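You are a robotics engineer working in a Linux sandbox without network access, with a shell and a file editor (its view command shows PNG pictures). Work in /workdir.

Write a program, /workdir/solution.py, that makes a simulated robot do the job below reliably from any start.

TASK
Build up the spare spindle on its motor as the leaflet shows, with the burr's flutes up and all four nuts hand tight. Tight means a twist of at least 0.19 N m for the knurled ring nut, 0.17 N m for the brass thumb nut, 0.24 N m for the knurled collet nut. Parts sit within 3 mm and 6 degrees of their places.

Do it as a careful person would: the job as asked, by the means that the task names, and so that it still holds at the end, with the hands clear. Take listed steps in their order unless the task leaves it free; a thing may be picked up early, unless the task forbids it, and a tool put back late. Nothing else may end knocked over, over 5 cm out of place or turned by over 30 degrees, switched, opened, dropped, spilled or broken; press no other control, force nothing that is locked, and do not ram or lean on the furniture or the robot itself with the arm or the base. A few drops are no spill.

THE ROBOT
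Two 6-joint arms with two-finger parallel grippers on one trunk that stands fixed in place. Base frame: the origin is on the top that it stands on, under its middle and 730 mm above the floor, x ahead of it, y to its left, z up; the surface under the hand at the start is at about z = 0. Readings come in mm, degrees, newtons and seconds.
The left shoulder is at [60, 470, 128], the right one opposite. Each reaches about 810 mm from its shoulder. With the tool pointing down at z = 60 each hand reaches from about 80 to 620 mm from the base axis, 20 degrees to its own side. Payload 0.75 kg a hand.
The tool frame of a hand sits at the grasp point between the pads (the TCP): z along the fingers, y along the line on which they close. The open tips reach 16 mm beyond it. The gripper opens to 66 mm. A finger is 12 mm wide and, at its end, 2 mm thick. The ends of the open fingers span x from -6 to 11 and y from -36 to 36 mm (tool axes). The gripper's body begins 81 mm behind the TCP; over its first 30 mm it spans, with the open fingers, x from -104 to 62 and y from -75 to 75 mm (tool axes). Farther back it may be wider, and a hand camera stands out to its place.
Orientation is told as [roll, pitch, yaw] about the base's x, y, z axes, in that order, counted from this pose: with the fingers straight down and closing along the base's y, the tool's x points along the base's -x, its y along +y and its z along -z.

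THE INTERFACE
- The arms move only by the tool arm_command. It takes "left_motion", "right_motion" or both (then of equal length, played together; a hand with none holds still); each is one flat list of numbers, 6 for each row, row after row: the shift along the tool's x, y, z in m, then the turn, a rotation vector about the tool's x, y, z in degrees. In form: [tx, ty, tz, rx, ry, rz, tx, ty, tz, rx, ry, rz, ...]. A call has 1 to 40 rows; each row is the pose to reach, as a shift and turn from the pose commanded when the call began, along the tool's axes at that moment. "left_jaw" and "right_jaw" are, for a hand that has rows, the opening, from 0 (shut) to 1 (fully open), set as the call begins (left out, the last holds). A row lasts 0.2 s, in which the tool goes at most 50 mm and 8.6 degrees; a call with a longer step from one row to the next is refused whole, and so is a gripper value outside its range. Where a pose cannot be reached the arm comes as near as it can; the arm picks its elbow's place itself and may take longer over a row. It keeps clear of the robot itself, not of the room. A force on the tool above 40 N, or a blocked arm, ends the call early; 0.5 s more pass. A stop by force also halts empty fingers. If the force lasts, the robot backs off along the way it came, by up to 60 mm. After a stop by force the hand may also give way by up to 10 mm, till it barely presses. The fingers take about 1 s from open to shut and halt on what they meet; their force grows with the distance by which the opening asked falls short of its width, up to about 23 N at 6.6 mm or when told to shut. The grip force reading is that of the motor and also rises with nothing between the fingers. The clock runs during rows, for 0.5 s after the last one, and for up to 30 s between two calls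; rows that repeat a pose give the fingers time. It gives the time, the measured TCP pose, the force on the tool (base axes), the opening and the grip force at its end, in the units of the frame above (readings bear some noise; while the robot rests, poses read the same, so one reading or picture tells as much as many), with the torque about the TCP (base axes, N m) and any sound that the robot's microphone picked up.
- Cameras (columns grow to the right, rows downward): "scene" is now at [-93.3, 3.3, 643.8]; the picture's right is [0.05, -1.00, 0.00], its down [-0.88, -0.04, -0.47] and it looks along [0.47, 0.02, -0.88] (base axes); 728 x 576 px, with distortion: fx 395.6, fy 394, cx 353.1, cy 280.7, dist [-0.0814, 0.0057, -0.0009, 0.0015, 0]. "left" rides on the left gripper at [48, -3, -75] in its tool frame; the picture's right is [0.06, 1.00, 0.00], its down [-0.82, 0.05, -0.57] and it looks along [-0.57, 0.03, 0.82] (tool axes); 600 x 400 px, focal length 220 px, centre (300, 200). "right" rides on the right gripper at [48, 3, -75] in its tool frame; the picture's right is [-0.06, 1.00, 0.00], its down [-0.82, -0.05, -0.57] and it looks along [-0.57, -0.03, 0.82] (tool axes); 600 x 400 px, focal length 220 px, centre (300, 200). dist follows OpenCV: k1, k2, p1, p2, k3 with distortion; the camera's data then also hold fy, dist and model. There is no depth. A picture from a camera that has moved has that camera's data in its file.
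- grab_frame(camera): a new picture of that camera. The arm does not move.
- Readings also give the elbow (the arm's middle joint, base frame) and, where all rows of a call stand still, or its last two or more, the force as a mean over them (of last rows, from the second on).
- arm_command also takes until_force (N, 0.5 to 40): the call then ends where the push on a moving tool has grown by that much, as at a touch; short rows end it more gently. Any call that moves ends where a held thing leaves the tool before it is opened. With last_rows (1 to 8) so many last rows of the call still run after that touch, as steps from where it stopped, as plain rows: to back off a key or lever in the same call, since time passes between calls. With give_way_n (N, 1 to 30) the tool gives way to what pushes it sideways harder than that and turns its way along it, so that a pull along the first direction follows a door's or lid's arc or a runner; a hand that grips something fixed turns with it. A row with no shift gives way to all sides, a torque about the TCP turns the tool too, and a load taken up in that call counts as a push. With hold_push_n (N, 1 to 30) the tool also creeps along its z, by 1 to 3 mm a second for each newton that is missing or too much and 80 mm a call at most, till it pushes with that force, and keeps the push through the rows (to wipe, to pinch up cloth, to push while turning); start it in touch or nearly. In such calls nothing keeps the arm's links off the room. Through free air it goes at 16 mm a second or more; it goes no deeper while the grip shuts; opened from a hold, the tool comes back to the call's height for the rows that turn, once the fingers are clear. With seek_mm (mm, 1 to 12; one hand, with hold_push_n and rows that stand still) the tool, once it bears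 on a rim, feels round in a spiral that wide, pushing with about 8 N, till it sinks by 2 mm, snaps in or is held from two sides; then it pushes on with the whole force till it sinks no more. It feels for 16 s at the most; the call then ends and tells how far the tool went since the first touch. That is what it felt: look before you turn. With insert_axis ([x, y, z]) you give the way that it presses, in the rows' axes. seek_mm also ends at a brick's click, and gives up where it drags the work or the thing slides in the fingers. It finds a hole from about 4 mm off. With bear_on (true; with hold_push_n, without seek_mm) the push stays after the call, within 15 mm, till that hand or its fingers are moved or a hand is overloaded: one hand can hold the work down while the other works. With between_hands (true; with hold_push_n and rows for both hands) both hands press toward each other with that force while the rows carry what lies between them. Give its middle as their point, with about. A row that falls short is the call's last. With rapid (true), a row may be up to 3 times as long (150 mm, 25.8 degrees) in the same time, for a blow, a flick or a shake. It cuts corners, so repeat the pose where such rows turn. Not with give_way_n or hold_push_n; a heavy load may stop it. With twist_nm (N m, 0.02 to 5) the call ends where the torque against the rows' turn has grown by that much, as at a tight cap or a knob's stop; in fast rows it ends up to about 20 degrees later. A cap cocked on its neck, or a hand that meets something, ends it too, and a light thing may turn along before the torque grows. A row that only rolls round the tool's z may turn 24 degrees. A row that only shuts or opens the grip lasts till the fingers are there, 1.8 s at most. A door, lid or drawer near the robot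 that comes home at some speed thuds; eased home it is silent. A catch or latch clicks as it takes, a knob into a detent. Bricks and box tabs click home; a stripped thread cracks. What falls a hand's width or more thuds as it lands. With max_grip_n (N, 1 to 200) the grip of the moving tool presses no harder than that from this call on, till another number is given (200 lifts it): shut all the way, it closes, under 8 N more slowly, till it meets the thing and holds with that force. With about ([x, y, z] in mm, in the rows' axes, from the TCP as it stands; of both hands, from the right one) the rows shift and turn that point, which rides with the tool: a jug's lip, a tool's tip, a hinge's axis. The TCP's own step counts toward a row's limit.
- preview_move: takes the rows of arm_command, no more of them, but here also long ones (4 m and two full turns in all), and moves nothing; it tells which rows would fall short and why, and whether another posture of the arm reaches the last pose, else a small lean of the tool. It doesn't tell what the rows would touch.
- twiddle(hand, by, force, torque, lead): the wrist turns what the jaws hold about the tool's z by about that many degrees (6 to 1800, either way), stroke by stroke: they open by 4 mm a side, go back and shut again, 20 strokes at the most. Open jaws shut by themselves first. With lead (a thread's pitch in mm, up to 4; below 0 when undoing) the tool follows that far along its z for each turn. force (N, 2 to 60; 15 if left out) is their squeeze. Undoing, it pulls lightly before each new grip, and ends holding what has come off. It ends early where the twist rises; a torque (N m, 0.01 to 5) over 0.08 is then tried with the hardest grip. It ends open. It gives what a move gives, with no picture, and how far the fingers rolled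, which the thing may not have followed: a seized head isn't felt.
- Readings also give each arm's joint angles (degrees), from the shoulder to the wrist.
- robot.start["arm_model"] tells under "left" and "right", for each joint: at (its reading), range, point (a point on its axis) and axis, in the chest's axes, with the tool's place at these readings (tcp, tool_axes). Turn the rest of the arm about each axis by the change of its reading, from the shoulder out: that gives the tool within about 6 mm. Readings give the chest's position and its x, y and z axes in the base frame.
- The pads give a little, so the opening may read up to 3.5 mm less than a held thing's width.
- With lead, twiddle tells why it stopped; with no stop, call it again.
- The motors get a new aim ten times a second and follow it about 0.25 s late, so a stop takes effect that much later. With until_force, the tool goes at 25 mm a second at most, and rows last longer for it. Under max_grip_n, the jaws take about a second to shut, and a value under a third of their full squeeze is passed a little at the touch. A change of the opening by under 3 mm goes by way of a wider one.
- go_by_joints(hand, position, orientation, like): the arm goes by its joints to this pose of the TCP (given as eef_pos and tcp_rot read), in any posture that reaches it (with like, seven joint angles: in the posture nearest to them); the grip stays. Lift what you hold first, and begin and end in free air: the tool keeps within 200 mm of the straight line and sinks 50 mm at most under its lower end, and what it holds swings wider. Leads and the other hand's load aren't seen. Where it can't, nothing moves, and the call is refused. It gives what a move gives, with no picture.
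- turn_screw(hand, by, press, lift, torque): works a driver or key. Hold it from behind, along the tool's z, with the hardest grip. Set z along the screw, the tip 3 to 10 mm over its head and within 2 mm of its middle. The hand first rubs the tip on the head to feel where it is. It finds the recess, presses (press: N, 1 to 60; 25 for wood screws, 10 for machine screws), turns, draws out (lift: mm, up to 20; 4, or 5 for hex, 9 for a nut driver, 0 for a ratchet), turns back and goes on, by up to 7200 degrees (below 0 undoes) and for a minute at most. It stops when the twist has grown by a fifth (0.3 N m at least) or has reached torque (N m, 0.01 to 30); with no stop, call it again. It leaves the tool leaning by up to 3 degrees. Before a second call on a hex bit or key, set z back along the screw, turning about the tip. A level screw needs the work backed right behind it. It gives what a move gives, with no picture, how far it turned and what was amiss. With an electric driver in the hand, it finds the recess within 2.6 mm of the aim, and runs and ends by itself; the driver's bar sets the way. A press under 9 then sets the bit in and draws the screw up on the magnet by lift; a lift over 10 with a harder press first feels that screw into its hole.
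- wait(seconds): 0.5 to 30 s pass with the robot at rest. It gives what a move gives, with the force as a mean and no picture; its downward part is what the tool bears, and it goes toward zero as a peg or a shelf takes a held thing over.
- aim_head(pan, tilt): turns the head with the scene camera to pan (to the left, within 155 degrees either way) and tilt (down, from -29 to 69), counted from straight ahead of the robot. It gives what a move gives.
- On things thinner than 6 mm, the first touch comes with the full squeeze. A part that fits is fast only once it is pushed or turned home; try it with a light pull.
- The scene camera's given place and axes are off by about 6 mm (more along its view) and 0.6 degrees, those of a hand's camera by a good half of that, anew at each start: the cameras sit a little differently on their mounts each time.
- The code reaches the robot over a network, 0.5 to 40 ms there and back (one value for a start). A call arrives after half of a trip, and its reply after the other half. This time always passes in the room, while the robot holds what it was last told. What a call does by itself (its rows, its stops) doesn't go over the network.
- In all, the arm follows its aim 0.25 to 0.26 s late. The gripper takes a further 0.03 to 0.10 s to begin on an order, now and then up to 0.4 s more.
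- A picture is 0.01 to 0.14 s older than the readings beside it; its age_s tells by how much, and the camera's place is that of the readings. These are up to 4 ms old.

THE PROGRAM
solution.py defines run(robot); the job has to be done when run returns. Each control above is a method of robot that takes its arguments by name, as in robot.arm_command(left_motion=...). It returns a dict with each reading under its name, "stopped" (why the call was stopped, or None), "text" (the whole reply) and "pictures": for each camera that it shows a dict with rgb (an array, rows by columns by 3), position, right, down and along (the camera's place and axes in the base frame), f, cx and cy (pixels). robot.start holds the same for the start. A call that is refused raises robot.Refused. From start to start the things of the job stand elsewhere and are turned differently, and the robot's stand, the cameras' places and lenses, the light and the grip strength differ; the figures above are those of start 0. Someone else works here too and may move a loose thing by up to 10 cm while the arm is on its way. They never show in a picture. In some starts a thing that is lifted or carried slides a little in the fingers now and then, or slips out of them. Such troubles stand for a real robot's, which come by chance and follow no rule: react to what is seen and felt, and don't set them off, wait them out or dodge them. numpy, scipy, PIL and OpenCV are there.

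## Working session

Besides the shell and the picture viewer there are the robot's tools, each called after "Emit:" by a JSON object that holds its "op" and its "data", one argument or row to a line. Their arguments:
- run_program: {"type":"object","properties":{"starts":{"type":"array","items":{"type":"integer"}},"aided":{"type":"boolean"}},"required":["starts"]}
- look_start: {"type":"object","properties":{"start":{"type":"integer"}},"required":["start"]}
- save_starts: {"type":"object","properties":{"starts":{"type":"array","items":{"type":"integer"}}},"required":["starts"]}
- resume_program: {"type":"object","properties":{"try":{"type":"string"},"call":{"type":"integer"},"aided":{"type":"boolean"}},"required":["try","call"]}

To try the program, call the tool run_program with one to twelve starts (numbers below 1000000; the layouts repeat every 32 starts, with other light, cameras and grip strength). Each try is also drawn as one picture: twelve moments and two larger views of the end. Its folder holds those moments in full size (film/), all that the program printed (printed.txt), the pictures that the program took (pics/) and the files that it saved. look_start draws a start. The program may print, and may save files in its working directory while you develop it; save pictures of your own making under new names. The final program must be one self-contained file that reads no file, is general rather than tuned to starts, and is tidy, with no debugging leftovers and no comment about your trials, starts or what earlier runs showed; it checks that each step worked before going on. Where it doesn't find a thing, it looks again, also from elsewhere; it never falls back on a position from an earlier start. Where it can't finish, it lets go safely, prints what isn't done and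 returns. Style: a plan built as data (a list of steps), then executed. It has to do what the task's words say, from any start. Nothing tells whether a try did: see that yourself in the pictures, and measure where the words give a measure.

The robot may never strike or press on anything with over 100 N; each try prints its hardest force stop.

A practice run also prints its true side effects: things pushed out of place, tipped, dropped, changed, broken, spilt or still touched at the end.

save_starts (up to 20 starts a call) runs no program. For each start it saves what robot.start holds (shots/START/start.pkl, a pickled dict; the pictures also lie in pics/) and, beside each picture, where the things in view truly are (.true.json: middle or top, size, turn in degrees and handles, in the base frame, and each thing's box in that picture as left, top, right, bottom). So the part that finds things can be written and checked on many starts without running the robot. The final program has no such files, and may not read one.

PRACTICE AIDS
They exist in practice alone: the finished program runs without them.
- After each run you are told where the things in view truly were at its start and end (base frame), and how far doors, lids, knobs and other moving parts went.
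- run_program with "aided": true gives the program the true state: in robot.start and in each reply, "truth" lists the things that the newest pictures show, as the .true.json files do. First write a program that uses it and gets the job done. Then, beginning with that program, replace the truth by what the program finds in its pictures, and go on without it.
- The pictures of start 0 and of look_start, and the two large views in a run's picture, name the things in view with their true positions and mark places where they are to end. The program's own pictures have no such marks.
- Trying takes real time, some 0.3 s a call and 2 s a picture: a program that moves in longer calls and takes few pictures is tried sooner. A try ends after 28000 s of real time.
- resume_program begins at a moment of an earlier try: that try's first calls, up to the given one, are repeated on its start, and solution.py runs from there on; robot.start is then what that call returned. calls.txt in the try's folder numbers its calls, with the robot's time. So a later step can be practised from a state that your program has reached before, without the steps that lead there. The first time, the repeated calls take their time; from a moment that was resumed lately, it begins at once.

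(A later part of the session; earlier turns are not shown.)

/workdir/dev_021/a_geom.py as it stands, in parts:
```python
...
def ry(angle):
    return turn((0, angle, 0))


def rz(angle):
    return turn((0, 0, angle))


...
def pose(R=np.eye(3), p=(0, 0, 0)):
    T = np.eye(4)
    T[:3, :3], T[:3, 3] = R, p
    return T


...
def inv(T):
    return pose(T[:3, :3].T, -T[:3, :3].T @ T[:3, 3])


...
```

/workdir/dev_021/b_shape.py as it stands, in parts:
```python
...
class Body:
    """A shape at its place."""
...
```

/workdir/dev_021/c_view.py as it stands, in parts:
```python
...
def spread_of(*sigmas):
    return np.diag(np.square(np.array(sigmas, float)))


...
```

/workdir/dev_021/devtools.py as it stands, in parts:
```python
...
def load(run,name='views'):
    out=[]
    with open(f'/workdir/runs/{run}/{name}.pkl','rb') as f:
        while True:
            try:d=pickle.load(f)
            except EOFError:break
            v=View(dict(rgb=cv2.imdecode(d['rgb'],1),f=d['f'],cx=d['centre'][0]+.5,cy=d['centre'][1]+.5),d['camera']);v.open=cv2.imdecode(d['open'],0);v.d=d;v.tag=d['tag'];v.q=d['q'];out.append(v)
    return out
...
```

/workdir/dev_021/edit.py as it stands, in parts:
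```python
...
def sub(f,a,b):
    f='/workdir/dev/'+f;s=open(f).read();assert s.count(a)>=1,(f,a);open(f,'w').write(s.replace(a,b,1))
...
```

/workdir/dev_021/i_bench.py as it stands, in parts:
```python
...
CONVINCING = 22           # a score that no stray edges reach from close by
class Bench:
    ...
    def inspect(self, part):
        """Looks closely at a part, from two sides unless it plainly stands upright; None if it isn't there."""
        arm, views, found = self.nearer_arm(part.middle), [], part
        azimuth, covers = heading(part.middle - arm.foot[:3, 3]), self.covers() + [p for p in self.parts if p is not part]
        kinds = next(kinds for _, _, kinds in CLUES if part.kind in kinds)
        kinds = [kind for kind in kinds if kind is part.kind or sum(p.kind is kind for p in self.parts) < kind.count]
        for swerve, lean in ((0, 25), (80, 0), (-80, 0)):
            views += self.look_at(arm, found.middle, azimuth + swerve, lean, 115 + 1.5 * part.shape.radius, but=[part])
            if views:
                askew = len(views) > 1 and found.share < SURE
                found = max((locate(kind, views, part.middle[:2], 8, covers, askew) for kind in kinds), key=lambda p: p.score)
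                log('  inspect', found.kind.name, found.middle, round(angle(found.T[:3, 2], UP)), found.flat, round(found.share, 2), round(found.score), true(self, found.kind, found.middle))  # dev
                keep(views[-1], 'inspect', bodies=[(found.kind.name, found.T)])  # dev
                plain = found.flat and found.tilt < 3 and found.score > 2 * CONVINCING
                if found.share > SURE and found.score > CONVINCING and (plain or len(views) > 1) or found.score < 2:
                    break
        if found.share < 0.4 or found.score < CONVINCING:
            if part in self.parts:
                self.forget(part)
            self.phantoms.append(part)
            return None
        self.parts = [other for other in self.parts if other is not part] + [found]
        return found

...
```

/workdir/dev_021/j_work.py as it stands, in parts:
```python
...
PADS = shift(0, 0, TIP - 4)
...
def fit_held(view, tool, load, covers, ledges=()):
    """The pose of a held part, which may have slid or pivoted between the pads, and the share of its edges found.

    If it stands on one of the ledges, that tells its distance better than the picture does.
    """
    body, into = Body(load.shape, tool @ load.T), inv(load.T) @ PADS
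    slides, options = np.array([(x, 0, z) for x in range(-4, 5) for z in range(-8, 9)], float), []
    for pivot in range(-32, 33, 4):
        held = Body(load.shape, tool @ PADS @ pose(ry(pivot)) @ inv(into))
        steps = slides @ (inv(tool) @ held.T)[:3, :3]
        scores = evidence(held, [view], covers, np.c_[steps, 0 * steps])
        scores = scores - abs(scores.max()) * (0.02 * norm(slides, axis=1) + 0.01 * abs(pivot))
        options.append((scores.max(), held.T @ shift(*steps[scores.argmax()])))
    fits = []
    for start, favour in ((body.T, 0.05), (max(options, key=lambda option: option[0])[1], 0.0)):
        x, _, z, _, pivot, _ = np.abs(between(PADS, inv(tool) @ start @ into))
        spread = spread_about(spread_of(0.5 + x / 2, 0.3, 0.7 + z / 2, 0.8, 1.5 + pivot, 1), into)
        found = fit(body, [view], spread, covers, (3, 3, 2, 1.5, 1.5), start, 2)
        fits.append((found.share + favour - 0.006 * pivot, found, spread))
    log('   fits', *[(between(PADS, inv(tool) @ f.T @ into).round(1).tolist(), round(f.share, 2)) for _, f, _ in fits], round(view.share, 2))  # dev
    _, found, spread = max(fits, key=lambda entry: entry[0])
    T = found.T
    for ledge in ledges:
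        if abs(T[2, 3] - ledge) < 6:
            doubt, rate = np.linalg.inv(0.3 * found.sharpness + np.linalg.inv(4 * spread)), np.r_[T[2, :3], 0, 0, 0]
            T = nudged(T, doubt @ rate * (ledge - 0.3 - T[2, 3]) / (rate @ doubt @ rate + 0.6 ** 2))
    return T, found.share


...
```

```bash
cd /workdir/dev && export OPENBLAS_NUM_THREADS=1 && cat edit.py && python - <<'E'
from edit import *
sub('j_work.py','''    for pivot in range(-32, 33, 4):
        held = Body(load.shape, tool @ PADS @ pose(ry(pivot)) @ inv(into))''','''    for pivot, spin in itertools.product(range(-32, 33, 4), (0,) if load.kind.round else range(-10, 11, 5)):
        held = Body(load.shape, tool @ PADS @ pose(ry(pivot)) @ inv(into) @ pose(rz(spin)))''')
sub('j_work.py','0.01 * abs(pivot))\n        options','0.01 * abs(pivot) + 0.005 * abs(spin))\n        options')
sub('j_work.py','''0.8, 1.5 + pivot, 1), into)
''','''0.8, 1.5 + pivot, 1), into) + spread_of(0, 0, 0, 0, 0, 4)
''')
sub('j_work.py','which may have slid or pivoted between the pads','which may have slid or turned between the pads')
sub('i_bench.py','if found.share < 0.4 or found.score < CONVINCING:','if found.share < 0.3 or found.score < (CONVINCING if len(views) < 3 else 0.8 * CONVINCING):')
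E
cd ..; for s in 28 38; do /tmp/L 021 $s "^== spring" "^== gold" | grep -v "fits\|^ down" | cut -c1-250 | head -40; echo; done
```

```text
import re
def sub(f,a,b):
    f='/workdir/dev/'+f;s=open(f).read();assert s.count(a)>=1,(f,a);open(f,'w').write(s.replace(a,b,1))
def redef(f,name,new):
    """replaces def/class NAME (at any indent) by the new text"""
    f='/workdir/dev/'+f;L=open(f).read().split('\n')
    i=[k for k,l in enumerate(L) if re.match(r'\s*(def|class) '+name+r'\b',l)];assert len(i)==1,(name,i);i=i[0]
    ind=len(L[i])-len(L[i].lstrip());j=i+1
    while j<len(L) and (not L[j].strip() or len(L[j])-len(L[j].lstrip())>ind):j+=1
    while not L[j-1].strip():j-=1
    if not new:
        while L[i-1].lstrip().startswith('@'):i-=1
        while not L[i-1].strip():i-=1
    open(f,'w').write('\n'.join(L[:i]+(new.strip('\n').split('\n') if new else [])+L[j:]))
== spring collet (1212.3, 799)
 inspect spring collet [159.78 -94.94 7.66] 84 True 0.95 34 TRUE [159. -95. 8.] tilt 83 yaw 91.0
 inspect spring collet [159.67 -95.13 7.74] 84 True 0.71 57 TRUE [159. -95. 8.] tilt 83 yaw 91.0
 grip spring collet right 19.3 lean 90 [-21. -0. 10.2] to [ 17. -169.] 0 [ 46. 47. 56. -3. 74. -137.] [ 52. 21. 101. 2. 66. -1.]
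 close 0.79 [-0.2 0.31 -0.1 0.79 0.62 -0.03] 0.78 TRUE [159. -95. 8.] tilt 83 yaw 91.0
 at [-0.21 -0.03 0.55 -0.15 -0.16 -0.08] [3.6, 3.5, -0.6]
 shut 15.7 [-0.04 -0.02 0.85 -0.05 -0.06 -0.08]
 held foot [ 14.74 -171.18 30.04] mid [ 6.47 -181.73 31.68] 83.0 TRUE [ 6. -182. 32.] tilt 82 yaw -40.0
 inspect spring collet [ 8.82 -179.84 19.64] 84 True 0.66 29 TRUE [ 9. -180. 20.] tilt 83 yaw -39.0
 inspect spring collet [ 8.71 -179.94 19.68] 84 True 0.7 62 TRUE [ 9. -180. 20.] tilt 83 yaw -39.0
 grip spring collet right 11.2 lean 50 [19.62 0. 32.48] to [0 0] 1 [ 43. 4. 136. 71. 21. 112.] [66. 6. 94. -8. 32. 12.]
 close 0.88 [-0.04 0.18 0.3 1.22 0.34 -0.05] 0.75 TRUE [ 9. -180. 20.] tilt 83 yaw -39.0
 at [ 1.85 -0.18 -0.55 -0.08 0.45 -0.43] [1.9, 0.7, 0.3]
 shut 0.0 [ 1.26 -0.21 -0.57 -0.09 0.42 -0.24]
 TROUBLE the spring collet is not between the fingers (1325.5, 835)
 sits 0.25 0.27 [ -0.57 -0.2 211.7 ] 2.6
 TRUE [ 60. -173. 20.] tilt 83 yaw -19.0 (1339.2, 840)
 inspect spring collet [ 16.03 -174.66 19.6 ] 84 True 0.02 -15 TRUE [ 60. -173. 20.] tilt 83 yaw -19.0
 TROUBLE the spring collet is not where it was (1346.9, 843)
 sits 0.28 0.28 [ -0.31 -0.14 201.84] 1.0
 TRUE [ 60. -173. 20.] tilt 83 yaw -19.0 (1354.6, 846)
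 found [('ing burr', [95.0, -290.0, 42.0], 0, 0.75), ('llet nut', [45.0, -261.0, 24.0], 0, 0.8), ('g collet', [60.0, -173.0, 20.0], 84, 0.67)] unclear []
 inspect spring collet [ 60.42 -173.23 19.68] 82 True 0.58 26 TRUE [ 60. -173. 20.] tilt 83 yaw -19.0
 inspect spring collet [ 59.78 -173.38 19.84] 84 True 0.59 57 TRUE [ 60. -173. 20.] tilt 83 yaw -19.0
 inspect spring collet [ 59.7 -173.38 20.03] 83 True 0.73 122 TRUE [ 60. -173. 20.] tilt 83 yaw -19.0
 grip spring collet right 12.3 lean 70 [23.61 -0. 27.07] to [0 0] 1 [ 56. 31. 83. -16. 77. -7.] [ 42. 40. 54. 71. 98. -97.]
 close 0.85 [-0.09 0.05 0.03 1.22 0.33 -0.12] 0.69 TRUE [ 60. -173. 20.] tilt 83 yaw -19.0
 at [-0.18 -0.13 0.87 -0.13 0.25 -0.08] [-0.1, 1.3, 1.8]
 shut 15.2 [-0.34 0. 1.85 -0.21 0.13 -0.15]
 held foot [ 1.95 0.65 229.62] mid [ 2.03 0.75 243.12] 0.5 TRUE [ 3. 0. 242.] tilt 1 yaw 50.0
 sits 0.89 0.89 [ 0.05 -0.04 202.1 ] 0.9
 TRUE [ 0. 0. 215.] tilt 0 yaw 50.0 (1464.7, 900)

== spring collet (989.9, 694)
 inspect spring collet [ -57.02 -332.92 25.49] 0 True 0.82 36 TRUE [ -57. -333. 26.] tilt 0 yaw -12.0
 inspect spring collet [ -57.17 -333.06 25.62] 0 True 0.72 66 TRUE [ -57. -333. 26.] tilt 0 yaw -12.0
 grip spring collet right 3.4 lean 20 [ 9.87 0. 31.81] to [0 0] 1 [ 61. -9. 141. -27. 52. 105.] [65. 26. 53. 1. 81. -9.]
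 close 0.93 [-0.93 -2.18 0.02 0.05 -0.02 0. ] 0.07 TRUE [ 14. -276. 20.] tilt 83 yaw -54.0
 TROUBLE the spring collet is not where it was (1008.7, 700)
 sits 0.27 0.41 [ -0.43 0.66 217.46] 1.0
 TRUE [ 14. -276. 20.] tilt 83 yaw -54.0 (1017.1, 703)
 found [('ing burr', [95.0, -290.0, 42.0], 1, 0.75), ('llet nut', [-37.0, -264.0, 24.0], 0, 0.91), ('g collet', [14.0, -276.0, 20.0], 84, 0.76)] unclear []
 inspect spring collet [ 15.02 -275.6 19.54] 84 True 0.76 36 TRUE [ 14. -276. 20.] tilt 83 yaw -54.0
 inspect spring collet [ 14.49 -276.12 19.84] 84 True 0.77 83 TRUE [ 14. -276. 20.] tilt 83 yaw -54.0
 grip spring collet right 12.7 lean 70 [23.61 0. 24.07] to [0 0] 1 [ 33. -2. 135. 26. 36. 156.] [ 44. 39. 55. 69. 95. -99.]
 close 0.97 [-0.03 0.17 0.25 1.27 0.09 -0.05] 0.88 TRUE [ 14. -276. 20.] tilt 83 yaw -54.0
 at [-1.07 0.91 1.18 0.04 -0.29 0.36] [-2.0, -2.8, 0.5]
 shut 15.5 [-0.46 0.85 1.34 0.07 -0.32 0.26]
 held foot [ 1.07 0.31 230.02] mid [ 1.13 0.41 243.52] 0.5 TRUE [ 2. 0. 243.] tilt 1 yaw -118.0
 sits 0.95 0.95 [ 0.22 0.24 202.07] 0.3
 TRUE [ 0. 1. 215.] tilt 0 yaw -118.0 (1128.8, 759)
```

```bash
cd /workdir && for s in 8 28 122 35 38 39 47 54 57 63; do echo "## $s"; /tmp/L 021 $s | awk '/^==/{if(l)print n": "l; l="";n=$2" "$3} /^ W /{if($2>0.12) l=l" "$2 substr($3,1,1) $4} END{if(l)print n": "l}' | sed 's/0\.\([0-9][0-9][0-9]\)[0-9]*/.\1/g' | cut -c1-220; done
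```

```text
## 8
knurled ring:  .205S4 0.26S4 .205S3
brass thumb:  .150S11
brass thumb:  .185S10 .240r18 .240S5 .185S17 .185S16 .185S16
brass thumb:  .185r31 .185S28 .185S5 .240r18 .240S18 .240r19 .185S15 .185S2
knurled collet:  .255S12 0.31S4 .255S2
## 28
knurled ring:  .205S3 0.26S5 .205S3
brass thumb:  .150S5
brass thumb:  .185S30 .185S2 .240r20 .240r18 .240r19 .185S3
brass thumb:  .185S26 .185S4 .240r19 .240S17 .240r19 .185S9
knurled collet:  .255S10 0.31S5 .255S2
## 122
knurled ring:  .205S5 0.26S3 .205S2
brass thumb:  .150S9
brass thumb:  .185S23 .185S25 .185S24 .185r31 .185S26 .185S25 .240r18 .240r18 .240r18 .185S27 .185S28 .185S29 .185S28 .185S4 .240r20 .240r19 .240r18 .185S1
brass thumb:  .185S26 .185r30 .185S5 .240r19 .240S15 .185S2
knurled collet:  .255S22 .255S3 0.31S2 .255S1
## 35
knurled ring:  .205S4 0.26S4 .205S3
brass thumb:  .150S4
brass thumb:  .185S3 .240S3 .185S5
brass thumb:  .185r31 .185S19 .185S3 .240S6 .185S2
knurled collet:  .255S8 0.31S4 .255S2
## 38
knurled ring:  .205S7 0.26S5 .205S3
brass thumb:  .150S6
brass thumb:  .185S9 .240S3 .185S10
brass thumb:  .185S20 .185S4 .240S7 .185S2
knurled collet:  .255S23 .255S4 0.31S2 .255S2
## 39
knurled ring:  .205S4 0.26S3 .205S3
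brass thumb:  .150S12
brass thumb:  .185S5 .240S6 .185S10
brass thumb:  .185r31 .185S11 .240r19 .240S17 .240S2 .185S1
knurled collet:  .255S21 .255S3 0.31S2 .255S1
## 47
knurled ring:  .205S5 0.26S5 .205S3
brass thumb:  .150S6
brass thumb:  .185S28 .185S2 .240S4 .185S6
brass thumb:  .185r30 .185S4 .240S10 .185S2
knurled collet:  .255S20 .255S3 0.31S3 .255S2
## 54
knurled ring:  .205S3 0.26S3 .205S2
brass thumb:  .150S8
brass thumb:  .185S19 .185S3 .240S5 .185S2
brass thumb:  .185S22 .185S3 .240S7 .185S1
knurled collet:  .255S2 0.31S2 .255S1
## 57
knurled ring:  .205S12 0.26S5 .205S2
brass thumb:  .150S7
brass thumb:  .185S17 .185S17 .185S18 .240r18 .240r19 .240r18 .185S21 .185S22 .185S24 .185S24 .185r32 .185S8 .240r20 .240r19 .240r18 .185r30 .185S30 .185r30 .185S3
brass thumb:  .185S7 .240r19 .240r18 .240r20 .185S8
knurled collet:  .255S6 0.31S4 .255S1
## 63
knurled ring:  .205S5 0.26S5 .205S2
brass thumb:  .150S1
brass thumb:  .185S7 .240S6 .185S11
brass thumb:  .185r30 .185r31 .185S8 .240r18 .240S7 .185S1
knurled collet:  .255S6 0.31S4 .255S1
```

```bash
cd /workdir && cat dev/a_geom.py dev/b_shape.py
```

```text
"""Builds up the spare spindle on its motor, step by step as the leaflet shows.

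Every part is known by its shape. It is found in the pictures, fitted edge by edge,
picked up, measured again in the fingers and led to its place by eye and by feel.
Lengths are in mm and angles in degrees; a pose is a 4 x 4 matrix.
"""
import contextlib
import functools
import itertools
import math
from dataclasses import dataclass, field, replace

import cv2
import numpy as np
from scipy.spatial.transform import Rotation

# ---------------------------------------------------------------- poses

UP = np.array([0.0, 0.0, 1.0])
DOWN = np.diag([-1.0, 1.0, -1.0])
HANDS = ("left", "right")
norm = np.linalg.norm


def turn(vector):
    return cv2.Rodrigues(np.radians(np.asarray(vector, float)))[0]


def rx(angle):
    return turn((angle, 0, 0))


def ry(angle):
    return turn((0, angle, 0))


def rz(angle):
    return turn((0, 0, angle))


def rotvec(R):
    return Rotation.from_matrix(R[:3, :3]).as_rotvec(degrees=True)


def pose(R=np.eye(3), p=(0, 0, 0)):
    T = np.eye(4)
    T[:3, :3], T[:3, 3] = R, p
    return T


def shift(x=0.0, y=0.0, z=0.0):
    return pose(p=(x, y, z))


def inv(T):
    return pose(T[:3, :3].T, -T[:3, :3].T @ T[:3, 3])


def carry(T, points):
    return np.asarray(points, float) @ T[:3, :3].T + T[:3, 3]


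def nudged(T, step):
    """T shifted by step[:3] and turned by step[3:], along its own axes."""
    return T @ pose(turn(step[3:]), step[:3])


def between(A, B):
    """The step that nudges A into B."""
    D = inv(A) @ B
    return np.r_[D[:3, 3], rotvec(D)]


def unit(v):
    return v / np.maximum(norm(v, axis=-1, keepdims=True), 1e-9)


def angle(a, b):
    return float(np.degrees(np.arccos(np.clip(unit(a) @ unit(b), -1, 1))))


def swing(a, b):
    """The least rotation that turns direction a into b."""
    axis = np.cross(a, b)
    if norm(axis) < 1e-9:
        axis = np.cross(a, (1.0, 0.3, 0.1))
    return turn(unit(axis) * angle(a, b))


def heading(v):
    return float(np.degrees(np.arctan2(v[1], v[0])))


def level(degrees):
    """The level direction, or directions, at these headings."""
    radians = np.radians(degrees)
    return np.array([np.cos(radians), np.sin(radians), 0 * radians]).T


def wrap(degrees, period=360.0):
    return (degrees + period / 2) % period - period / 2
from a_geom import *

# ---------------------------------------------------------------- shapes

QUARTER_TURN = rz(-90)
SLABS = np.array([[1, 0], [0, 1], [0.5 ** 0.5, 0.5 ** 0.5], [0.5 ** 0.5, -0.5 ** 0.5]])


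@functools.cache
def round_about(core, radius, step):
    """Points of a rectangle, and normals that lead from them to evenly spread points of its swollen outline."""
    count = max(2, round(np.pi * radius / 2 / step))
    turned = (np.arange(4 * count) + 0.5) * np.pi / 2 / count
    out = np.c_[np.cos(turned), np.sin(turned), 0 * turned]
    base = np.sign(out) * (*core, 0)
    for k, side in itertools.product((0, 1), (-1, 1)):
        count = round(2 * core[k] / step)
        way = np.tile(side * np.eye(3)[1 - k], (count, 1))
        along = np.outer((np.arange(count) + 0.5) * 2 / max(count, 1) - 1, core[k] * np.eye(3)[k])
        base, out = np.r_[base, along + way * core[1 - k]], np.r_[out, way]
    return base, out


@dataclass
class Solid:
    """An upright piece: a rectangle of half sides `core`, swollen by `r` (`r_top` at its top)."""
    z0: float
    z1: float
    r: float
    core: tuple = (0.0, 0.0)
    at: tuple = (0.0, 0.0)
    r_top: float = None
    holes: tuple = ()        # (x, y, radius), open at the top
    holes_below: tuple = None
    lines: tuple = ()        # (z, radius) of painted rings
    rims: tuple = (True, True)
    bevel: float = 0.0       # by which the lower edges seem to stand above the foot

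    def __post_init__(self):
        self.r_top = self.r if self.r_top is None else self.r_top
        self.holes_below = self.holes if self.holes_below is None else self.holes_below

    def outline(self, r, z, step):
        """Points round the piece at height z, and the outward normal at each."""
        base, out = round_about(self.core, self.r, step)
        return base + r * out + (*self.at, z), out

    def edges(self, eye, step):
        """(points, tangents) of the rims and flanks that face the eye."""
        found = []
        slope = (self.r_top - self.r) / (self.z1 - self.z0)
        faces = ((self.z0, self.r, -1, self.holes_below), (self.z1, self.r_top, 1, self.holes))
        for (z, r, way, holes), sharp in zip(faces, self.rims):
            facing = (eye[2] - z) * way > 0
            if sharp:
                p, out = self.outline(r, z + self.bevel * (way < 0), step)
                keep = facing | (((eye - p) * (out - slope * UP)).sum(1) > 0)
                found.append((p[keep], out[keep] @ QUARTER_TURN))
            rings = [(*self.at, radius) for height, radius in self.lines if height == z and facing]
            for x, y, radius in list(holes) + rings:
                p, out = Solid(0, 1, radius, at=(x, y)).outline(radius, z + self.bevel * (way < 0), step * 0.7)
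                found.append((p, out @ QUARTER_TURN))
        n = max(1, round((self.z1 - self.z0) / step))
        rise = (np.arange(n) + 0.5) / n * (self.z1 - self.z0)
        for corner in itertools.product((-1, 1), repeat=2) if any(self.core) else [(0, 0)]:
            centre = np.multiply(corner, self.core) + self.at
            to_eye = eye[:2] - centre
            cosine = (self.r + slope * (eye[2] - self.z0)) / max(norm(to_eye), 1e-6)
            for side in (-1, 1) if abs(cosine) < 0.97 else ():
                out = level(heading(to_eye) + side * np.degrees(np.arccos(cosine)))
                if (out[:2] * corner >= 0).all():
                    along = UP + slope * out
                    found.append((np.r_[centre, self.z0] + self.r * out + rise[:, None] * along, np.tile(along, (n, 1))))
        return found

    def hull(self):
        """Points enough to draw the piece's silhouette."""
        step = max(4.0, max(*self.core, self.z1 - self.z0) / 8)
        return np.concatenate([self.outline(self.r + t * (self.r_top - self.r), self.z0 + t * (self.z1 - self.z0), step)[0]
                               for t in np.linspace(0, 1, 2 + int((self.z1 - self.z0) / 40))])

    def hides(self, points, eye, skin=0.2):
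        """Which of the points this piece hides from the eye."""
        p = points - (*self.at, 0)
        d = eye - points
        d[np.abs(d) < 1e-9] = 1e-9
        r = min(self.r, self.r_top) - skin
        ends = np.array([(self.z0 + skin - p[:, 2]) / d[:, 2], (self.z1 - skin - p[:, 2]) / d[:, 2]])
        near, far = np.maximum(ends.min(0), 0), np.minimum(ends.max(0), 1)
        if any(self.core):
            half = np.abs(SLABS) @ self.core + r * np.abs(SLABS).max(1)
            off, rate = p[:, :2] @ SLABS.T, d[:, :2] @ SLABS.T + 1e-12
            mid, span = -off / rate, half / np.abs(rate)
            near, far = np.maximum(near, (mid - span).max(1)), np.minimum(far, (mid + span).min(1))
        else:
            a, b = (d[:, :2] ** 2).sum(1), (p[:, :2] * d[:, :2]).sum(1)
            span = np.sqrt(np.maximum(b * b - a * ((p[:, :2] ** 2).sum(1) - r * r), 0))
            near, far = np.maximum(near, (-b - span) / a), np.minimum(far, (-b + span) / a)
        hidden = far > near + 1e-6
        for (x, y, above), (_, _, below) in zip(self.holes, self.holes_below):
            ends = points + np.array([near, far])[:, :, None] * d
            bore = np.where(ends[..., 2] > (self.z0 + self.z1) / 2, above, below) + skin
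            hidden &= (np.hypot(ends[..., 0] - x, ends[..., 1] - y) > bore).any(0)
        return hidden

    def skin(self, step):
        """Points spread over the flank and the two faces, with their normals."""
        found = []
        for t in np.linspace(0, 1, max(2, round((self.z1 - self.z0) / step) + 1)):
            found.append(self.outline(self.r + t * (self.r_top - self.r), self.z0 + t * (self.z1 - self.z0), step))
        half = np.add(self.core, max(self.r, self.r_top))
        xy = np.array(list(itertools.product(*(np.linspace(-h, h, max(3, round(2 * h / step) + 1)) for h in half)))) + self.at
        for z, r, way, holes in ((self.z0, self.r, -1, self.holes_below), (self.z1, self.r_top, 1, self.holes)):
            keep = norm(np.maximum(np.abs(xy - self.at) - self.core, 0), axis=1) < r
            for x, y, radius in holes:
                keep &= norm(xy - (x, y), axis=1) > radius
            found.append((np.c_[xy[keep], np.full(keep.sum(), z)], np.tile(way * UP, (keep.sum(), 1))))
        return tuple(np.concatenate(part) for part in zip(*found))


class Shape:
    """A rigid body made of solids."""

    def __init__(self, *solids):
        self.solids = solids
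        corners = np.array([(*(np.add(s.at, way * np.add(s.core, max(s.r, s.r_top)))), z)
                            for s in solids for way, z in ((-1, s.z0), (1, s.z1))])
        self.low, self.high = corners.min(0), corners.max(0)
        self.middle, self.radius = (self.low + self.high) / 2, norm(self.high - self.low) / 2

    @functools.cache
    def skin(self, step):
        return tuple(np.concatenate(part) for part in zip(*(solid.skin(step) for solid in self.solids)))

    def cloud(self):
        return Cloud(self.skin(4)[0])

    def hides(self, points, eye):
        return np.any([solid.hides(points, eye) for solid in self.solids], axis=0)

    def edges(self, eye, step):
        """Points and tangents of the edges that show from the eye."""
        found = [edge for solid in self.solids for edge in solid.edges(eye, step)]
        points, tangents = (np.concatenate(part) for part in zip(*found))
        keep = ~self.hides(points, eye)
        return points[keep], tangents[keep]


@dataclass(eq=False)
class Body:
    """A shape at its place."""
    shape: Shape
    T: np.ndarray

    @property
    def middle(self):
        return carry(self.T, self.shape.middle)

    def hides(self, points, eye):
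        rays, to_middle = eye - points, self.middle - points
        along = np.clip((rays * to_middle).sum(1) / (rays ** 2).sum(1), 0, 1)
        near = norm(to_middle - along[:, None] * rays, axis=1) < self.shape.radius
        if near.any():
            near[near] = self.shape.hides(carry(inv(self.T), points[near]), carry(inv(self.T), eye))
        return near


class Group:
    """Some bodies at their places, as one shape whose edges can be fitted."""

    def __init__(self, *bodies):
        self.bodies, self.middle = bodies, bodies[0].middle

    def edges(self, eye, step):
        found = []
        for body in self.bodies:
            points, tangents = body.shape.edges(carry(inv(body.T), eye), step)
            points, tangents = carry(body.T, points), tangents @ body.T[:3, :3].T
            keep = ~np.any([other.hides(points, eye) & (other is not body) for other in self.bodies], axis=0)
            found.append((points[keep], tangents[keep]))
        return tuple(np.concatenate(part) for part in zip(*found))


class Cloud:
    """Points in small bunches, so that those far from anything are passed over at once."""

    def __init__(self, points, size=16):
        bunches = [points]
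        while len(bunches[0]) > size:
            bunches = [half for bunch in bunches
                       for half in np.array_split(bunch[np.argsort(bunch[:, np.ptp(bunch, axis=0).argmax()])], 2)]
        self.bunches = np.array([bunch[np.arange(size) % len(bunch)] for bunch in bunches])
        self.middles = self.bunches.mean(1)
        self.radii = norm(self.bunches - self.middles[:, None], axis=2).max(1)


class Obstacles:
    """The solids of some bodies, for asking how near things come to them."""

    def __init__(self, bodies):
        pairs = [(body, solid) for body in bodies for solid in body.shape.solids]
        self.into = np.array([inv(body.T @ shift(*s.at, (s.z0 + s.z1) / 2))[:3] for body, s in pairs])
        self.sizes = np.array([(*s.core, (s.z1 - s.z0) / 2, max(s.r, s.r_top)) for _, s in pairs])

    @staticmethod
    def outside(into, sizes, points):
        x, y, z = np.moveaxis(np.abs(into[:, :, :3] @ np.swapaxes(points, -1, -2) + into[:, :, 3:]) - sizes[:, :3, None], 1, 0)
        side = np.sqrt(np.maximum(x, 0) ** 2 + np.maximum(y, 0) ** 2) + np.minimum(np.maximum(x, y), 0) - sizes[:, 3:]
        return np.sqrt(np.maximum(side, 0) ** 2 + np.maximum(z, 0) ** 2) + np.minimum(np.maximum(side, z), 0)

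    def distance(self, points):
        """How far each point is from the nearest solid (negative inside)."""
        return self.outside(self.into, self.sizes, points).min(0)

    def room(self, cloud, T, within=12.0):
        """How near a cloud at the pose T comes; more than `within` is not worked out."""
        into = self.into @ T
        rough = self.outside(into, self.sizes, cloud.middles)
        solids, bunches = np.nonzero(rough - cloud.radii < min(within, (rough + cloud.radii).min()))
        return self.outside(into[solids], self.sizes[solids], cloud.bunches[bunches]).min(initial=within)
```

```bash
cd /workdir && cat dev/d_arm.py
```

```text
from c_view import *

# ---------------------------------------------------------------- the arms

SHOULDERS = {"left": np.array([60.0, 470.0, 128.0]), "right": np.array([60.0, -470.0, 128.0])}
UPPER_ARM, ELBOW_OFFSET, FOREARM, WRIST = 300.0, 60.0, 300.0, 199.7
LOWEST = np.array([-125.0, -100.0, 22.0, -165.0, 12.0, -168.0])
HIGHEST = np.array([125.0, 67.0, 165.0, 165.0, 121.0, 168.0])
LENSES = {"left": pose(turn((-28.07, -26.44, 83.62)), (47.9, -3.0, -74.0)),
          "right": pose(turn((-26.87, -28.49, 90.17)), (47.9, 2.9, -74.3))}
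JAW, TIP = 66.0, 16.2
PLAY = np.array([0.15, 0.62, 0.3, 0.11, 0.15, 0.06])      # by which friction holds each joint back
LEEWAY = np.array([4.0, 3.0, 7.0, 8.0, 4.0, 6.0])         # from these working limits to the joints' ends

# The arm as a chain of single motions: (which of the six, joint or None, fixed amount, how far it may be off).
CHAIN = (
    (0, None, 0, 9.0), (1, None, 0, 9.0), (2, None, 0, 4.0), (3, None, 0, 0.4), (4, None, 0, 0.4),
    (5, 0, 0, 2.2), (3, None, 0, 0.3), (0, None, 0, 1.0), (4, 1, 0, 1.2),
    (0, None, ELBOW_OFFSET, 1.0), (2, None, UPPER_ARM, 2.0), (3, None, 0, 0.15), (4, 2, 0, 1.2),
    (2, None, FOREARM, 2.0), (0, None, 0, 0.5), (1, None, 0, 0.7), (5, 3, 0, 2.2), (4, 4, 0, 2.2),
    (3, None, 0, 0.15), (2, None, WRIST, 1.5), (5, 5, 0, 3.0))
JOINTS = [k for k, link in enumerate(CHAIN) if link[1] is not None]
DOUBT = np.array([link[3] for link in CHAIN] + [0.6, 0.6, 0.6, 0.3, 0.3, 0.3])

# One finger: x, y outward from the pad, z. Its outline at some heights, and the edges its camera sees.
FINGER = ((16.5, -4.0, 8.0, 0.0, 2.0), (-35.0, -19.5, 19.0, 4.8, 24.5), (-55.0, -26.0, 22.0, 6.8, 32.0),
          (-81.0, -26.0, 24.0, 8.0, 36.0))
FINGER_EDGES = np.array([
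    [5.85, 0, 16.14, -3.85, 0.2, 16.18], [-2.26, 0.39, 14.43, -24.19, 6.18, -49.54],
    [8.36, 1.7, 16.81, 18.8, 24.29, -35.02], [7.1, 5.1, -27.69, 10.64, 7.33, -46.91],
    [13.28, 7.07, -46.35, 20.61, 8.16, -54.19], [7.47, 8.07, -55.4, 18.69, 8.37, -55.26]]).reshape(-1, 2, 3)
PALM = Shape(Solid(-108, -81, 2, (21, 73)), Solid(-200, -108, 10, (22, 32)),
             Solid(-105, -72, 2, (15, 16), (45, 0)), Solid(-86, -74, 4, (18, 0), (18, 0)),
             Solid(-150, -105, 2, (43, 21), (-68, 0)), Solid(-105, -94, 2, (21, 21), (-83, 0)))


class Trouble(Exception):
    """A move or a step did not come out as it should."""


class Lost(Trouble):
    """A part is no longer where it was: in the fingers, on the bench or on the motor."""


class Hopeless(Trouble):
    """Every way that is known has been tried."""


def link_pose(which, amount):
    T = np.eye(4)
    if which < 3:
        T[which, 3] = amount
    else:
        i, j, c, s = (which + 1) % 3, (which + 2) % 3, math.cos(math.radians(amount)), math.sin(math.radians(amount))
        T[i, i], T[i, j], T[j, i], T[j, j] = c, -s, s, c
    return T


def link_poses(shoulder, q, errors=np.zeros(len(CHAIN))):
    """The frame after each motion of the chain; the last one is the tool."""
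    frames = [shoulder]
    for (which, joint, amount, _), error in zip(CHAIN, errors):
        amount = (amount if joint is None else q[joint]) + error
        frames.append(frames[-1] @ link_pose(which, amount) if amount else frames[-1])
    return frames[1:]


def joints_for(T):
    """Joint angles that put the tool of a faultless arm at T, told from its shoulder; the elbow is up."""
    x, y, z = (T[:3, 3] - WRIST * T[:3, 2]).tolist()
    upper, offset = math.hypot(UPPER_ARM, ELBOW_OFFSET), math.atan2(ELBOW_OFFSET, UPPER_ARM)
    bend = math.acos(min(1, max(-1, (x * x + y * y + z * z - upper ** 2 - FOREARM ** 2) / (2 * upper * FOREARM))))
    lift = math.atan2(math.hypot(x, y), z) - math.atan2(FOREARM * math.sin(bend), upper + FOREARM * math.cos(bend))
    waist = math.atan2(y, x)
    c, s, cf, sf = math.cos(waist), math.sin(waist), math.cos(lift + bend), math.sin(lift + bend)
    M = (np.array([[c * cf, s * cf, -sf], [-s, c, 0], [c * sf, s * sf, cf]]) @ T[:3, :3]).tolist()
    return np.degrees([waist, lift - offset, bend + offset,
                       math.atan2(M[1][2], M[0][2]), math.acos(max(-1, min(1, M[2][2]))), math.atan2(M[2][1], -M[2][0])])


def joint_room(q):
    """Degrees between a posture and the nearest limit; the wrist also keeps off the waist's axis."""
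    return float(min(np.minimum(q - LOWEST, HIGHEST - q).min(), (wrist_reach(q) - 60) / 4))


def wrist_reach(q):
    lift, bend = np.radians(q[1:3])
    return UPPER_ARM * math.sin(lift) + ELBOW_OFFSET * math.cos(lift) + FOREARM * math.sin(lift + bend)


def droop(q):
    """By how much the arm's own weight draws the joints past their aim."""
    return np.array([0, 0.003 * (wrist_reach(q) - 270), 0, 0, 0.15, 0])


def both_fingers(points, gap):
    points = points + (0, gap / 2, 0)
    return np.r_[points, points * (1, -1, 1)]


@functools.cache
def finger_skin():
    heights = np.r_[np.arange(16.5, -8, -3.0), np.arange(-11, -82, -7.0)]
    rings = np.array([np.interp(-heights, -np.array(FINGER)[:, 0], column) for column in np.array(FINGER).T]).T
    return np.array([(x, y, z) for z, x0, x1, y0, y1 in rings
                     for x in np.linspace(x0, x1, 7) for y in np.linspace(y0, y1, 4)
                     if x in (x0, x1) or y in (y0, y1)])


@functools.cache
def hand_clouds(*gaps):
    """The fingertips at these openings, and the rest of the hand."""
    fingers = np.concatenate([both_fingers(finger_skin(), gap) for gap in gaps])
    tips = fingers[:, 2] > -5
    return Cloud(fingers[tips]), Cloud(np.r_[fingers[~tips], PALM.skin(6)[0]], 32)


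class FingerEdges:
    """The open fingers as a shape that can be fitted in their own camera's picture."""
    middle = np.zeros(3)

    @staticmethod
    def edges(eye, step):
        share = np.linspace(0.12, 0.88, 14)[:, None, None]
        points = (FINGER_EDGES[:, 0] * (1 - share) + FINGER_EDGES[:, 1] * share).reshape(-1, 3)
        tangents = np.tile(unit(FINGER_EDGES[:, 1] - FINGER_EDGES[:, 0]), (len(share), 1))
        return both_fingers(points, JAW), both_fingers(tangents, 0)


def camera_of(picture):
    axes = np.c_[picture["right"], picture["down"], picture["along"]]
    return pose(Rotation.from_matrix(axes).as_matrix(), picture["position"])


class Arm:
    """One arm: where its tool truly is, learnt from its pictures of the motor, and how to move it there.

    True poses are told in the bench's frame; `q` are joint angles as the motors read them.
    """

    def __init__(self, robot, hand, stand):
        self.robot, self.hand = robot, hand
        self.shoulder = pose(p=SHOULDERS[hand])
        self.root = self.foot = stand @ self.shoulder       # where the shoulder was first taken to be, and where it is
        self.note(robot.start)
        self.aim = self.read_pose
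        picture = robot.start["pictures"][hand]
        self.told_lens = inv(self.read_pose) @ camera_of(picture)
        self.lens = self.find_lens(picture)
        self.errors, self.doubt = np.zeros(len(DOUBT)), np.diag(DOUBT ** 2)
        self.sights, self.drift = [], np.eye(4)
        self.sag = np.zeros(6)    # what has to be added to each joint's aim, as the last moves have shown
        self.jaw = JAW            # the opening last asked for
        self.load = None          # what it holds, placed in the tool's frame

    # -- readings

    def note(self, reply):
        self.reply = reply
        roll, pitch, yaw = reply[self.hand + "_tcp_rot"]
        self.read_pose = pose(rz(yaw) @ ry(pitch) @ rx(roll) @ DOWN, reply[self.hand + "_eef_pos"])
        self.q = joints_for(inv(self.shoulder) @ self.read_pose)
        self.gap, self.twist = reply[self.hand + "_finger_gap"], reply[self.hand + "_wrist_torque"][2]
        self.presses = reply[self.hand + "_wrist_force"][2] > 3.5
        self.force = reply[self.hand + "_wrist_force"]  # dev

    @property
    def tool(self):
        return self.tool_at(self.q)

    def tool_at(self, q):
        return self.drift @ link_poses(self.root, q, self.errors)[-1]

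    def rough_joints(self, T):
        return joints_for(inv(self.foot) @ T) - self.errors[JOINTS]

    def joints(self, T, rounds=2):
        """The readings at which the tool is truly at T."""
        q = self.rough_joints(T)
        for _ in range(rounds):
            q = self.rough_joints(link_poses(self.foot, q + self.errors[JOINTS])[-1] @ inv(self.tool_at(q)) @ T)
        return q

    # -- learning where the hand is

    def find_lens(self, picture):
        """Where the camera sits on the hand, from the fingers in its picture."""
        view, fingers = View(picture, LENSES[self.hand]), Body(FingerEdges, np.eye(4))
        steps = np.array([(*xyz, 0, 0, 0) for xyz in itertools.product(np.arange(-11, 11.1, 0.8), repeat=3)])
        start = nudged(fingers.T, steps[edge_scores(fingers, [view], steps).argmax()])
        found = fit(fingers, [view], spread_of(4, 4, 4, 0.15, 0.15, 0.15), start=start)
        return inv(found.T) @ LENSES[self.hand]

    def camera_at(self, q):
        """The camera's pose, and how it moves with each error of the chain."""
        frames = link_poses(self.root, q, self.errors)
        camera = nudged(frames[-1] @ self.lens, self.errors[-6:])
        moves = np.zeros((6, len(DOUBT)))
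        for k, (frame, which) in enumerate(zip(frames + [camera] * 6, [link[0] for link in CHAIN] + list(range(6)))):
            axis = frame[:3, which % 3]
            moves[:, k] = np.r_[axis, 0, 0, 0] if which < 3 else np.r_[np.radians(np.cross(frame[:3, 3], axis)), axis]
        return camera, moves

    @property
    def mount(self):
        return nudged(self.lens, self.errors[-6:])

    def snap(self):
        """A new picture, placed by what is known of the arm, with the fingers masked."""
        picture = self.robot.grab_frame(camera=self.hand)["pictures"][self.hand]
        self.q = joints_for(inv(self.shoulder) @ camera_of(picture) @ inv(self.told_lens))
        view = View(picture, self.mount)
        for finger in np.split(both_fingers(finger_skin(), self.gap), 2):
            view.open[view.outline(finger, 2) > 0] = 0
        view.q, view.camera = self.q, self.camera_at(self.q)[0]
        return view

    def expected(self, view):
        """The camera's pose for a picture, by the joints; how far that may be off in all, and how far by chance."""
        camera, moves = self.camera_at(view.q)
        floor = spread_about(spread_of(0.2, 0.2, 0.2, 0.05, 0.05, 0.05), camera)
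        return camera, moves @ self.doubt @ moves.T + floor, floor

    def sight(self, view, rig, covers=()):
        """Fits the rig in a picture and learns from it; tells whether it was there."""
        camera, spread, floor = self.expected(view)
        view.camera, start, self.drift = camera, rig.T, np.eye(4)
        found = fit(rig, [view], 4 * spread, covers, (3, 2, 1.5), start, 4)
        if found.share < 0.85 or len(self.sights) < 5:
            spread = spread + 9 * floor
            for size in (1.7, 0.15, 0.02):
                steps = scatter(spread * size, 1200)
                start = nudged(start, steps[edge_scores(Body(rig.shape, start), [view], steps, covers, 9).argmax()])
            second = fit(rig, [view], 4 * spread, covers, (6, 4, 3, 2, 1.5), start, 4)
            found = second if second.share > found.share + 0.03 else found
        view.share = found.share
        if found.share * found.count < (80 if len(self.sights) < 3 else 30) or found.share < 0.45:
            return False
        view.camera = inv(found.T) @ camera
        self.sights.append((view.q, view.camera, np.linalg.solve(np.eye(6) + found.sharpness @ floor, found.sharpness)))
        self.learn()
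        self.drift = view.camera @ inv(self.camera_at(view.q)[0])
        return True

    def learn(self):
        """The errors of the chain that best explain all sights so far."""
        for _ in range(3 if len(self.sights) < 6 else 1):
            sharpness, pull = np.diag(DOUBT ** -2), -self.errors / DOUBT ** 2
            for q, seen, weight in self.sights:
                camera, moves = self.camera_at(q)
                miss = between(np.eye(4), seen @ inv(camera))
                if len(self.sights) > 4 and q is not self.sights[-1][0]:
                    weight = weight / (1 + miss @ weight @ miss / 20)
                sharpness += moves.T @ weight @ moves
                pull += moves.T @ weight @ miss
            self.doubt = np.linalg.inv(sharpness)
            self.errors = self.errors + self.doubt @ pull
        self.foot = link_poses(self.root, np.zeros(6), self.errors)[JOINTS[0] - 1]

    # -- moving

    def rows(self, aims):
        return (np.array([between(self.aim, T) for T in aims]) * (1e-3, 1e-3, 1e-3, 1, 1, 1)).ravel().tolist()

    def refuses(self, T):
        """Whether the robot would keep the tool from a pose near the arm's own foot."""
        inward = (self.foot - T)[:3, 3] * (1, 1, 0)
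        if norm(inward) > 230:
            return False
        aim = link_poses(self.shoulder, self.joints(shift(*6 * unit(inward)) @ T))[-1]
        return "no clear posture" in self.robot.preview_move(**{self.hand + "_motion": self.rows([aim])})["text"]

    def order(self, aims, jaw=None, **options):
        """Sends poses, as the robot reads them, as rows. Tells why it stopped, if it did."""
        if jaw is not None:
            self.jaw = min(jaw, JAW)
            options[self.hand + "_jaw"] = float(self.jaw / JAW)
        while aims:
            sent = list(itertools.takewhile(lambda T: norm(between(self.aim, T)[3:]) < 178, aims[:40]))
            self.note(self.robot.arm_command(**{self.hand + "_motion": self.rows(sent)}, **options))
            stopped, short = self.reply["stopped"], "out of reach" in self.reply["text"]
            if stopped or short:
                self.hold_still()
                if self.load and "left the tool" in str(stopped):
                    name, self.load = self.load.kind.name, None
                    raise Lost(f"the {name} slipped from the fingers")
                if short and norm(between(self.aim, aims[-1])) > 15:
                    raise Trouble(f"the {self.hand} arm fell short of its way")
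                return stopped
            self.aim, aims = sent[-1], aims[len(sent):]
        return None

    def hold_still(self):
        """Aims the arm outright at where it stands, for a call that is cut short leaves its aim unknown."""
        self.aim = link_poses(self.shoulder, self.q - droop(self.q) + self.sag / 2)[-1]
        angles = Rotation.from_matrix(self.aim[:3, :3] @ DOWN).as_euler("xyz", degrees=True)
        try:
            self.note(self.robot.go_by_joints(hand=self.hand, position=self.aim[:3, 3].tolist(), orientation=angles.tolist(),
                                              like=list(self.reply[self.hand + "_joint angles"])))
        except self.robot.Refused:
            self.aim = self.read_pose

    def follow(self, path, jaw=None, free=True, **options):
        """Moves through postures. Each joint is aimed past its goal by what its friction takes.

        The miss at the end is learnt; if the hand is not free, then only that in height, and only while it bears on nothing.
        """
        began = stuck = self.q
        told, aims, way = joints_for(inv(self.shoulder) @ self.aim), [self.aim], np.zeros(6)
        for q in path:
            moves = np.abs(q - stuck) > (0.025, 0.04, 0.04, 0.06, 0.06, 0.1)
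            way, stuck = np.where(moves, np.sign(q - stuck), way), np.where(moves, q, stuck)
            before, told = told, np.clip(stuck - droop(stuck) + self.sag + way * PLAY, LOWEST - LEEWAY, HIGHEST + LEEWAY)
            for pieces in itertools.count(1):
                piece = [link_poses(self.shoulder, before + (told - before) * (k + 1) / pieces)[-1] for k in range(pieces)]
                steps = [between(A, B) for A, B in itertools.pairwise(aims[-1:] + piece)]
                if all(norm(step[:3]) < 49.5 and norm(step[3:]) < 8.5 for step in steps):
                    break
            aims += piece
        stopped = self.order(aims[1:], jaw, **options)
        if not stopped and wrist_reach(stuck) > 200 and (free or not self.presses):
            trust = (0.6 if np.abs(stuck - began).max() > 15 else 0.4) if free else np.array([0, 0.3, 0.3, 0, 0, 0])
            self.sag = np.clip(self.sag + trust * np.clip(stuck - self.q, -0.8, 0.8) * np.abs(way), -1.2, 1.2)
        return stopped

    def glide(self, T, step=12.0, jaw=None, rests=0, **options):
        """Moves the tool straight to T, by about `step` a row."""
        start = self.tool
        move = between(start, T)
        rows = max(1, math.ceil(max(norm(move[:3]), 3 * norm(move[3:])) / step))
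        path = [self.joints(nudged(start, move * (k + 1) / rows)) for k in range(rows)]
        if joint_room(path[-1]) < -3:
            raise Trouble(f"the {self.hand} arm cannot reach there")
        return self.follow(path + path[-1:] * rests, jaw, **options)

    def settle(self, T, near=0.5, tries=4):
        """Corrects till the tool is that near T."""
        for _ in range(tries):
            miss = between(self.tool, T)
            if norm(miss[:3]) < near and norm(miss[3:]) < near + 0.3 or self.glide(T):
                break

    def steered(self, point, xy, rise=0.0):
        """The tool's pose if the wrist, which has least friction, bends to bring a point of the tool over xy.

        The elbow makes the rise; the shoulder, which sticks most, stays as it is.
        """
        bend = math.degrees(rise / FOREARM) / max(0.5, math.sin(math.radians(self.q[1] + self.q[2])))
        T = self.tool_at(self.q - (0, 0, bend, 0, 0, 0))
        wrist = carry(T, (0, 0, -WRIST))
        lever = carry(T, point) - wrist
        return pose(p=wrist) @ pose(swing(lever, np.r_[xy - wrist[:2], lever[2]])) @ pose(p=-wrist) @ T

    def steer(self, point, xy, near=0.35, tries=4):
        for _ in range(tries):
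            if norm(carry(self.tool, point)[:2] - xy) < near:
                break
            self.glide(self.steered(point, xy))

    def hover(self, at, slack):
        """Sets the tool upright with its fingertips at a point, give or take so much in height."""
        tips = np.array([0, 0, TIP])
        for attempt in range(8):
            T = self.tool
            miss = at - carry(T, tips)
            if angle(T[:3, 2], -UP) > 2.2 + 0.2 * attempt:
                self.glide(pose(swing(T[:3, 2], -UP) @ T[:3, :3], at) @ shift(z=-TIP))
            elif abs(miss[2]) > slack or norm(miss[:2]) > 0.6 + 0.1 * attempt:
                self.glide(self.steered(tips, at[:2], miss[2] * (abs(miss[2]) > slack / 2)))
            else:
                break
        log('    hover', attempt, miss, round(angle(T[:3, 2], -UP), 1))  # dev

    def roll(self, degrees, pace=23.5, rests=0, **options):
        """Turns the tool about its own axis, by the last joint alone and so many degrees a row."""
        count = max(1, math.ceil(abs(degrees) / pace))
        aims = [self.aim @ pose(rz(degrees * (k + 1) / count)) for k in range(count)]
        return self.order(aims + aims[-1:] * rests, **options)

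    def set_jaw(self, opening, rows=1):
        self.order([self.aim] * rows, opening)

    def grips(self, kind):
        """Whether the jaws stand as they would on a part of this kind; the pads give a little."""
        return abs(self.gap + 1.3 - kind.width) < 3
```

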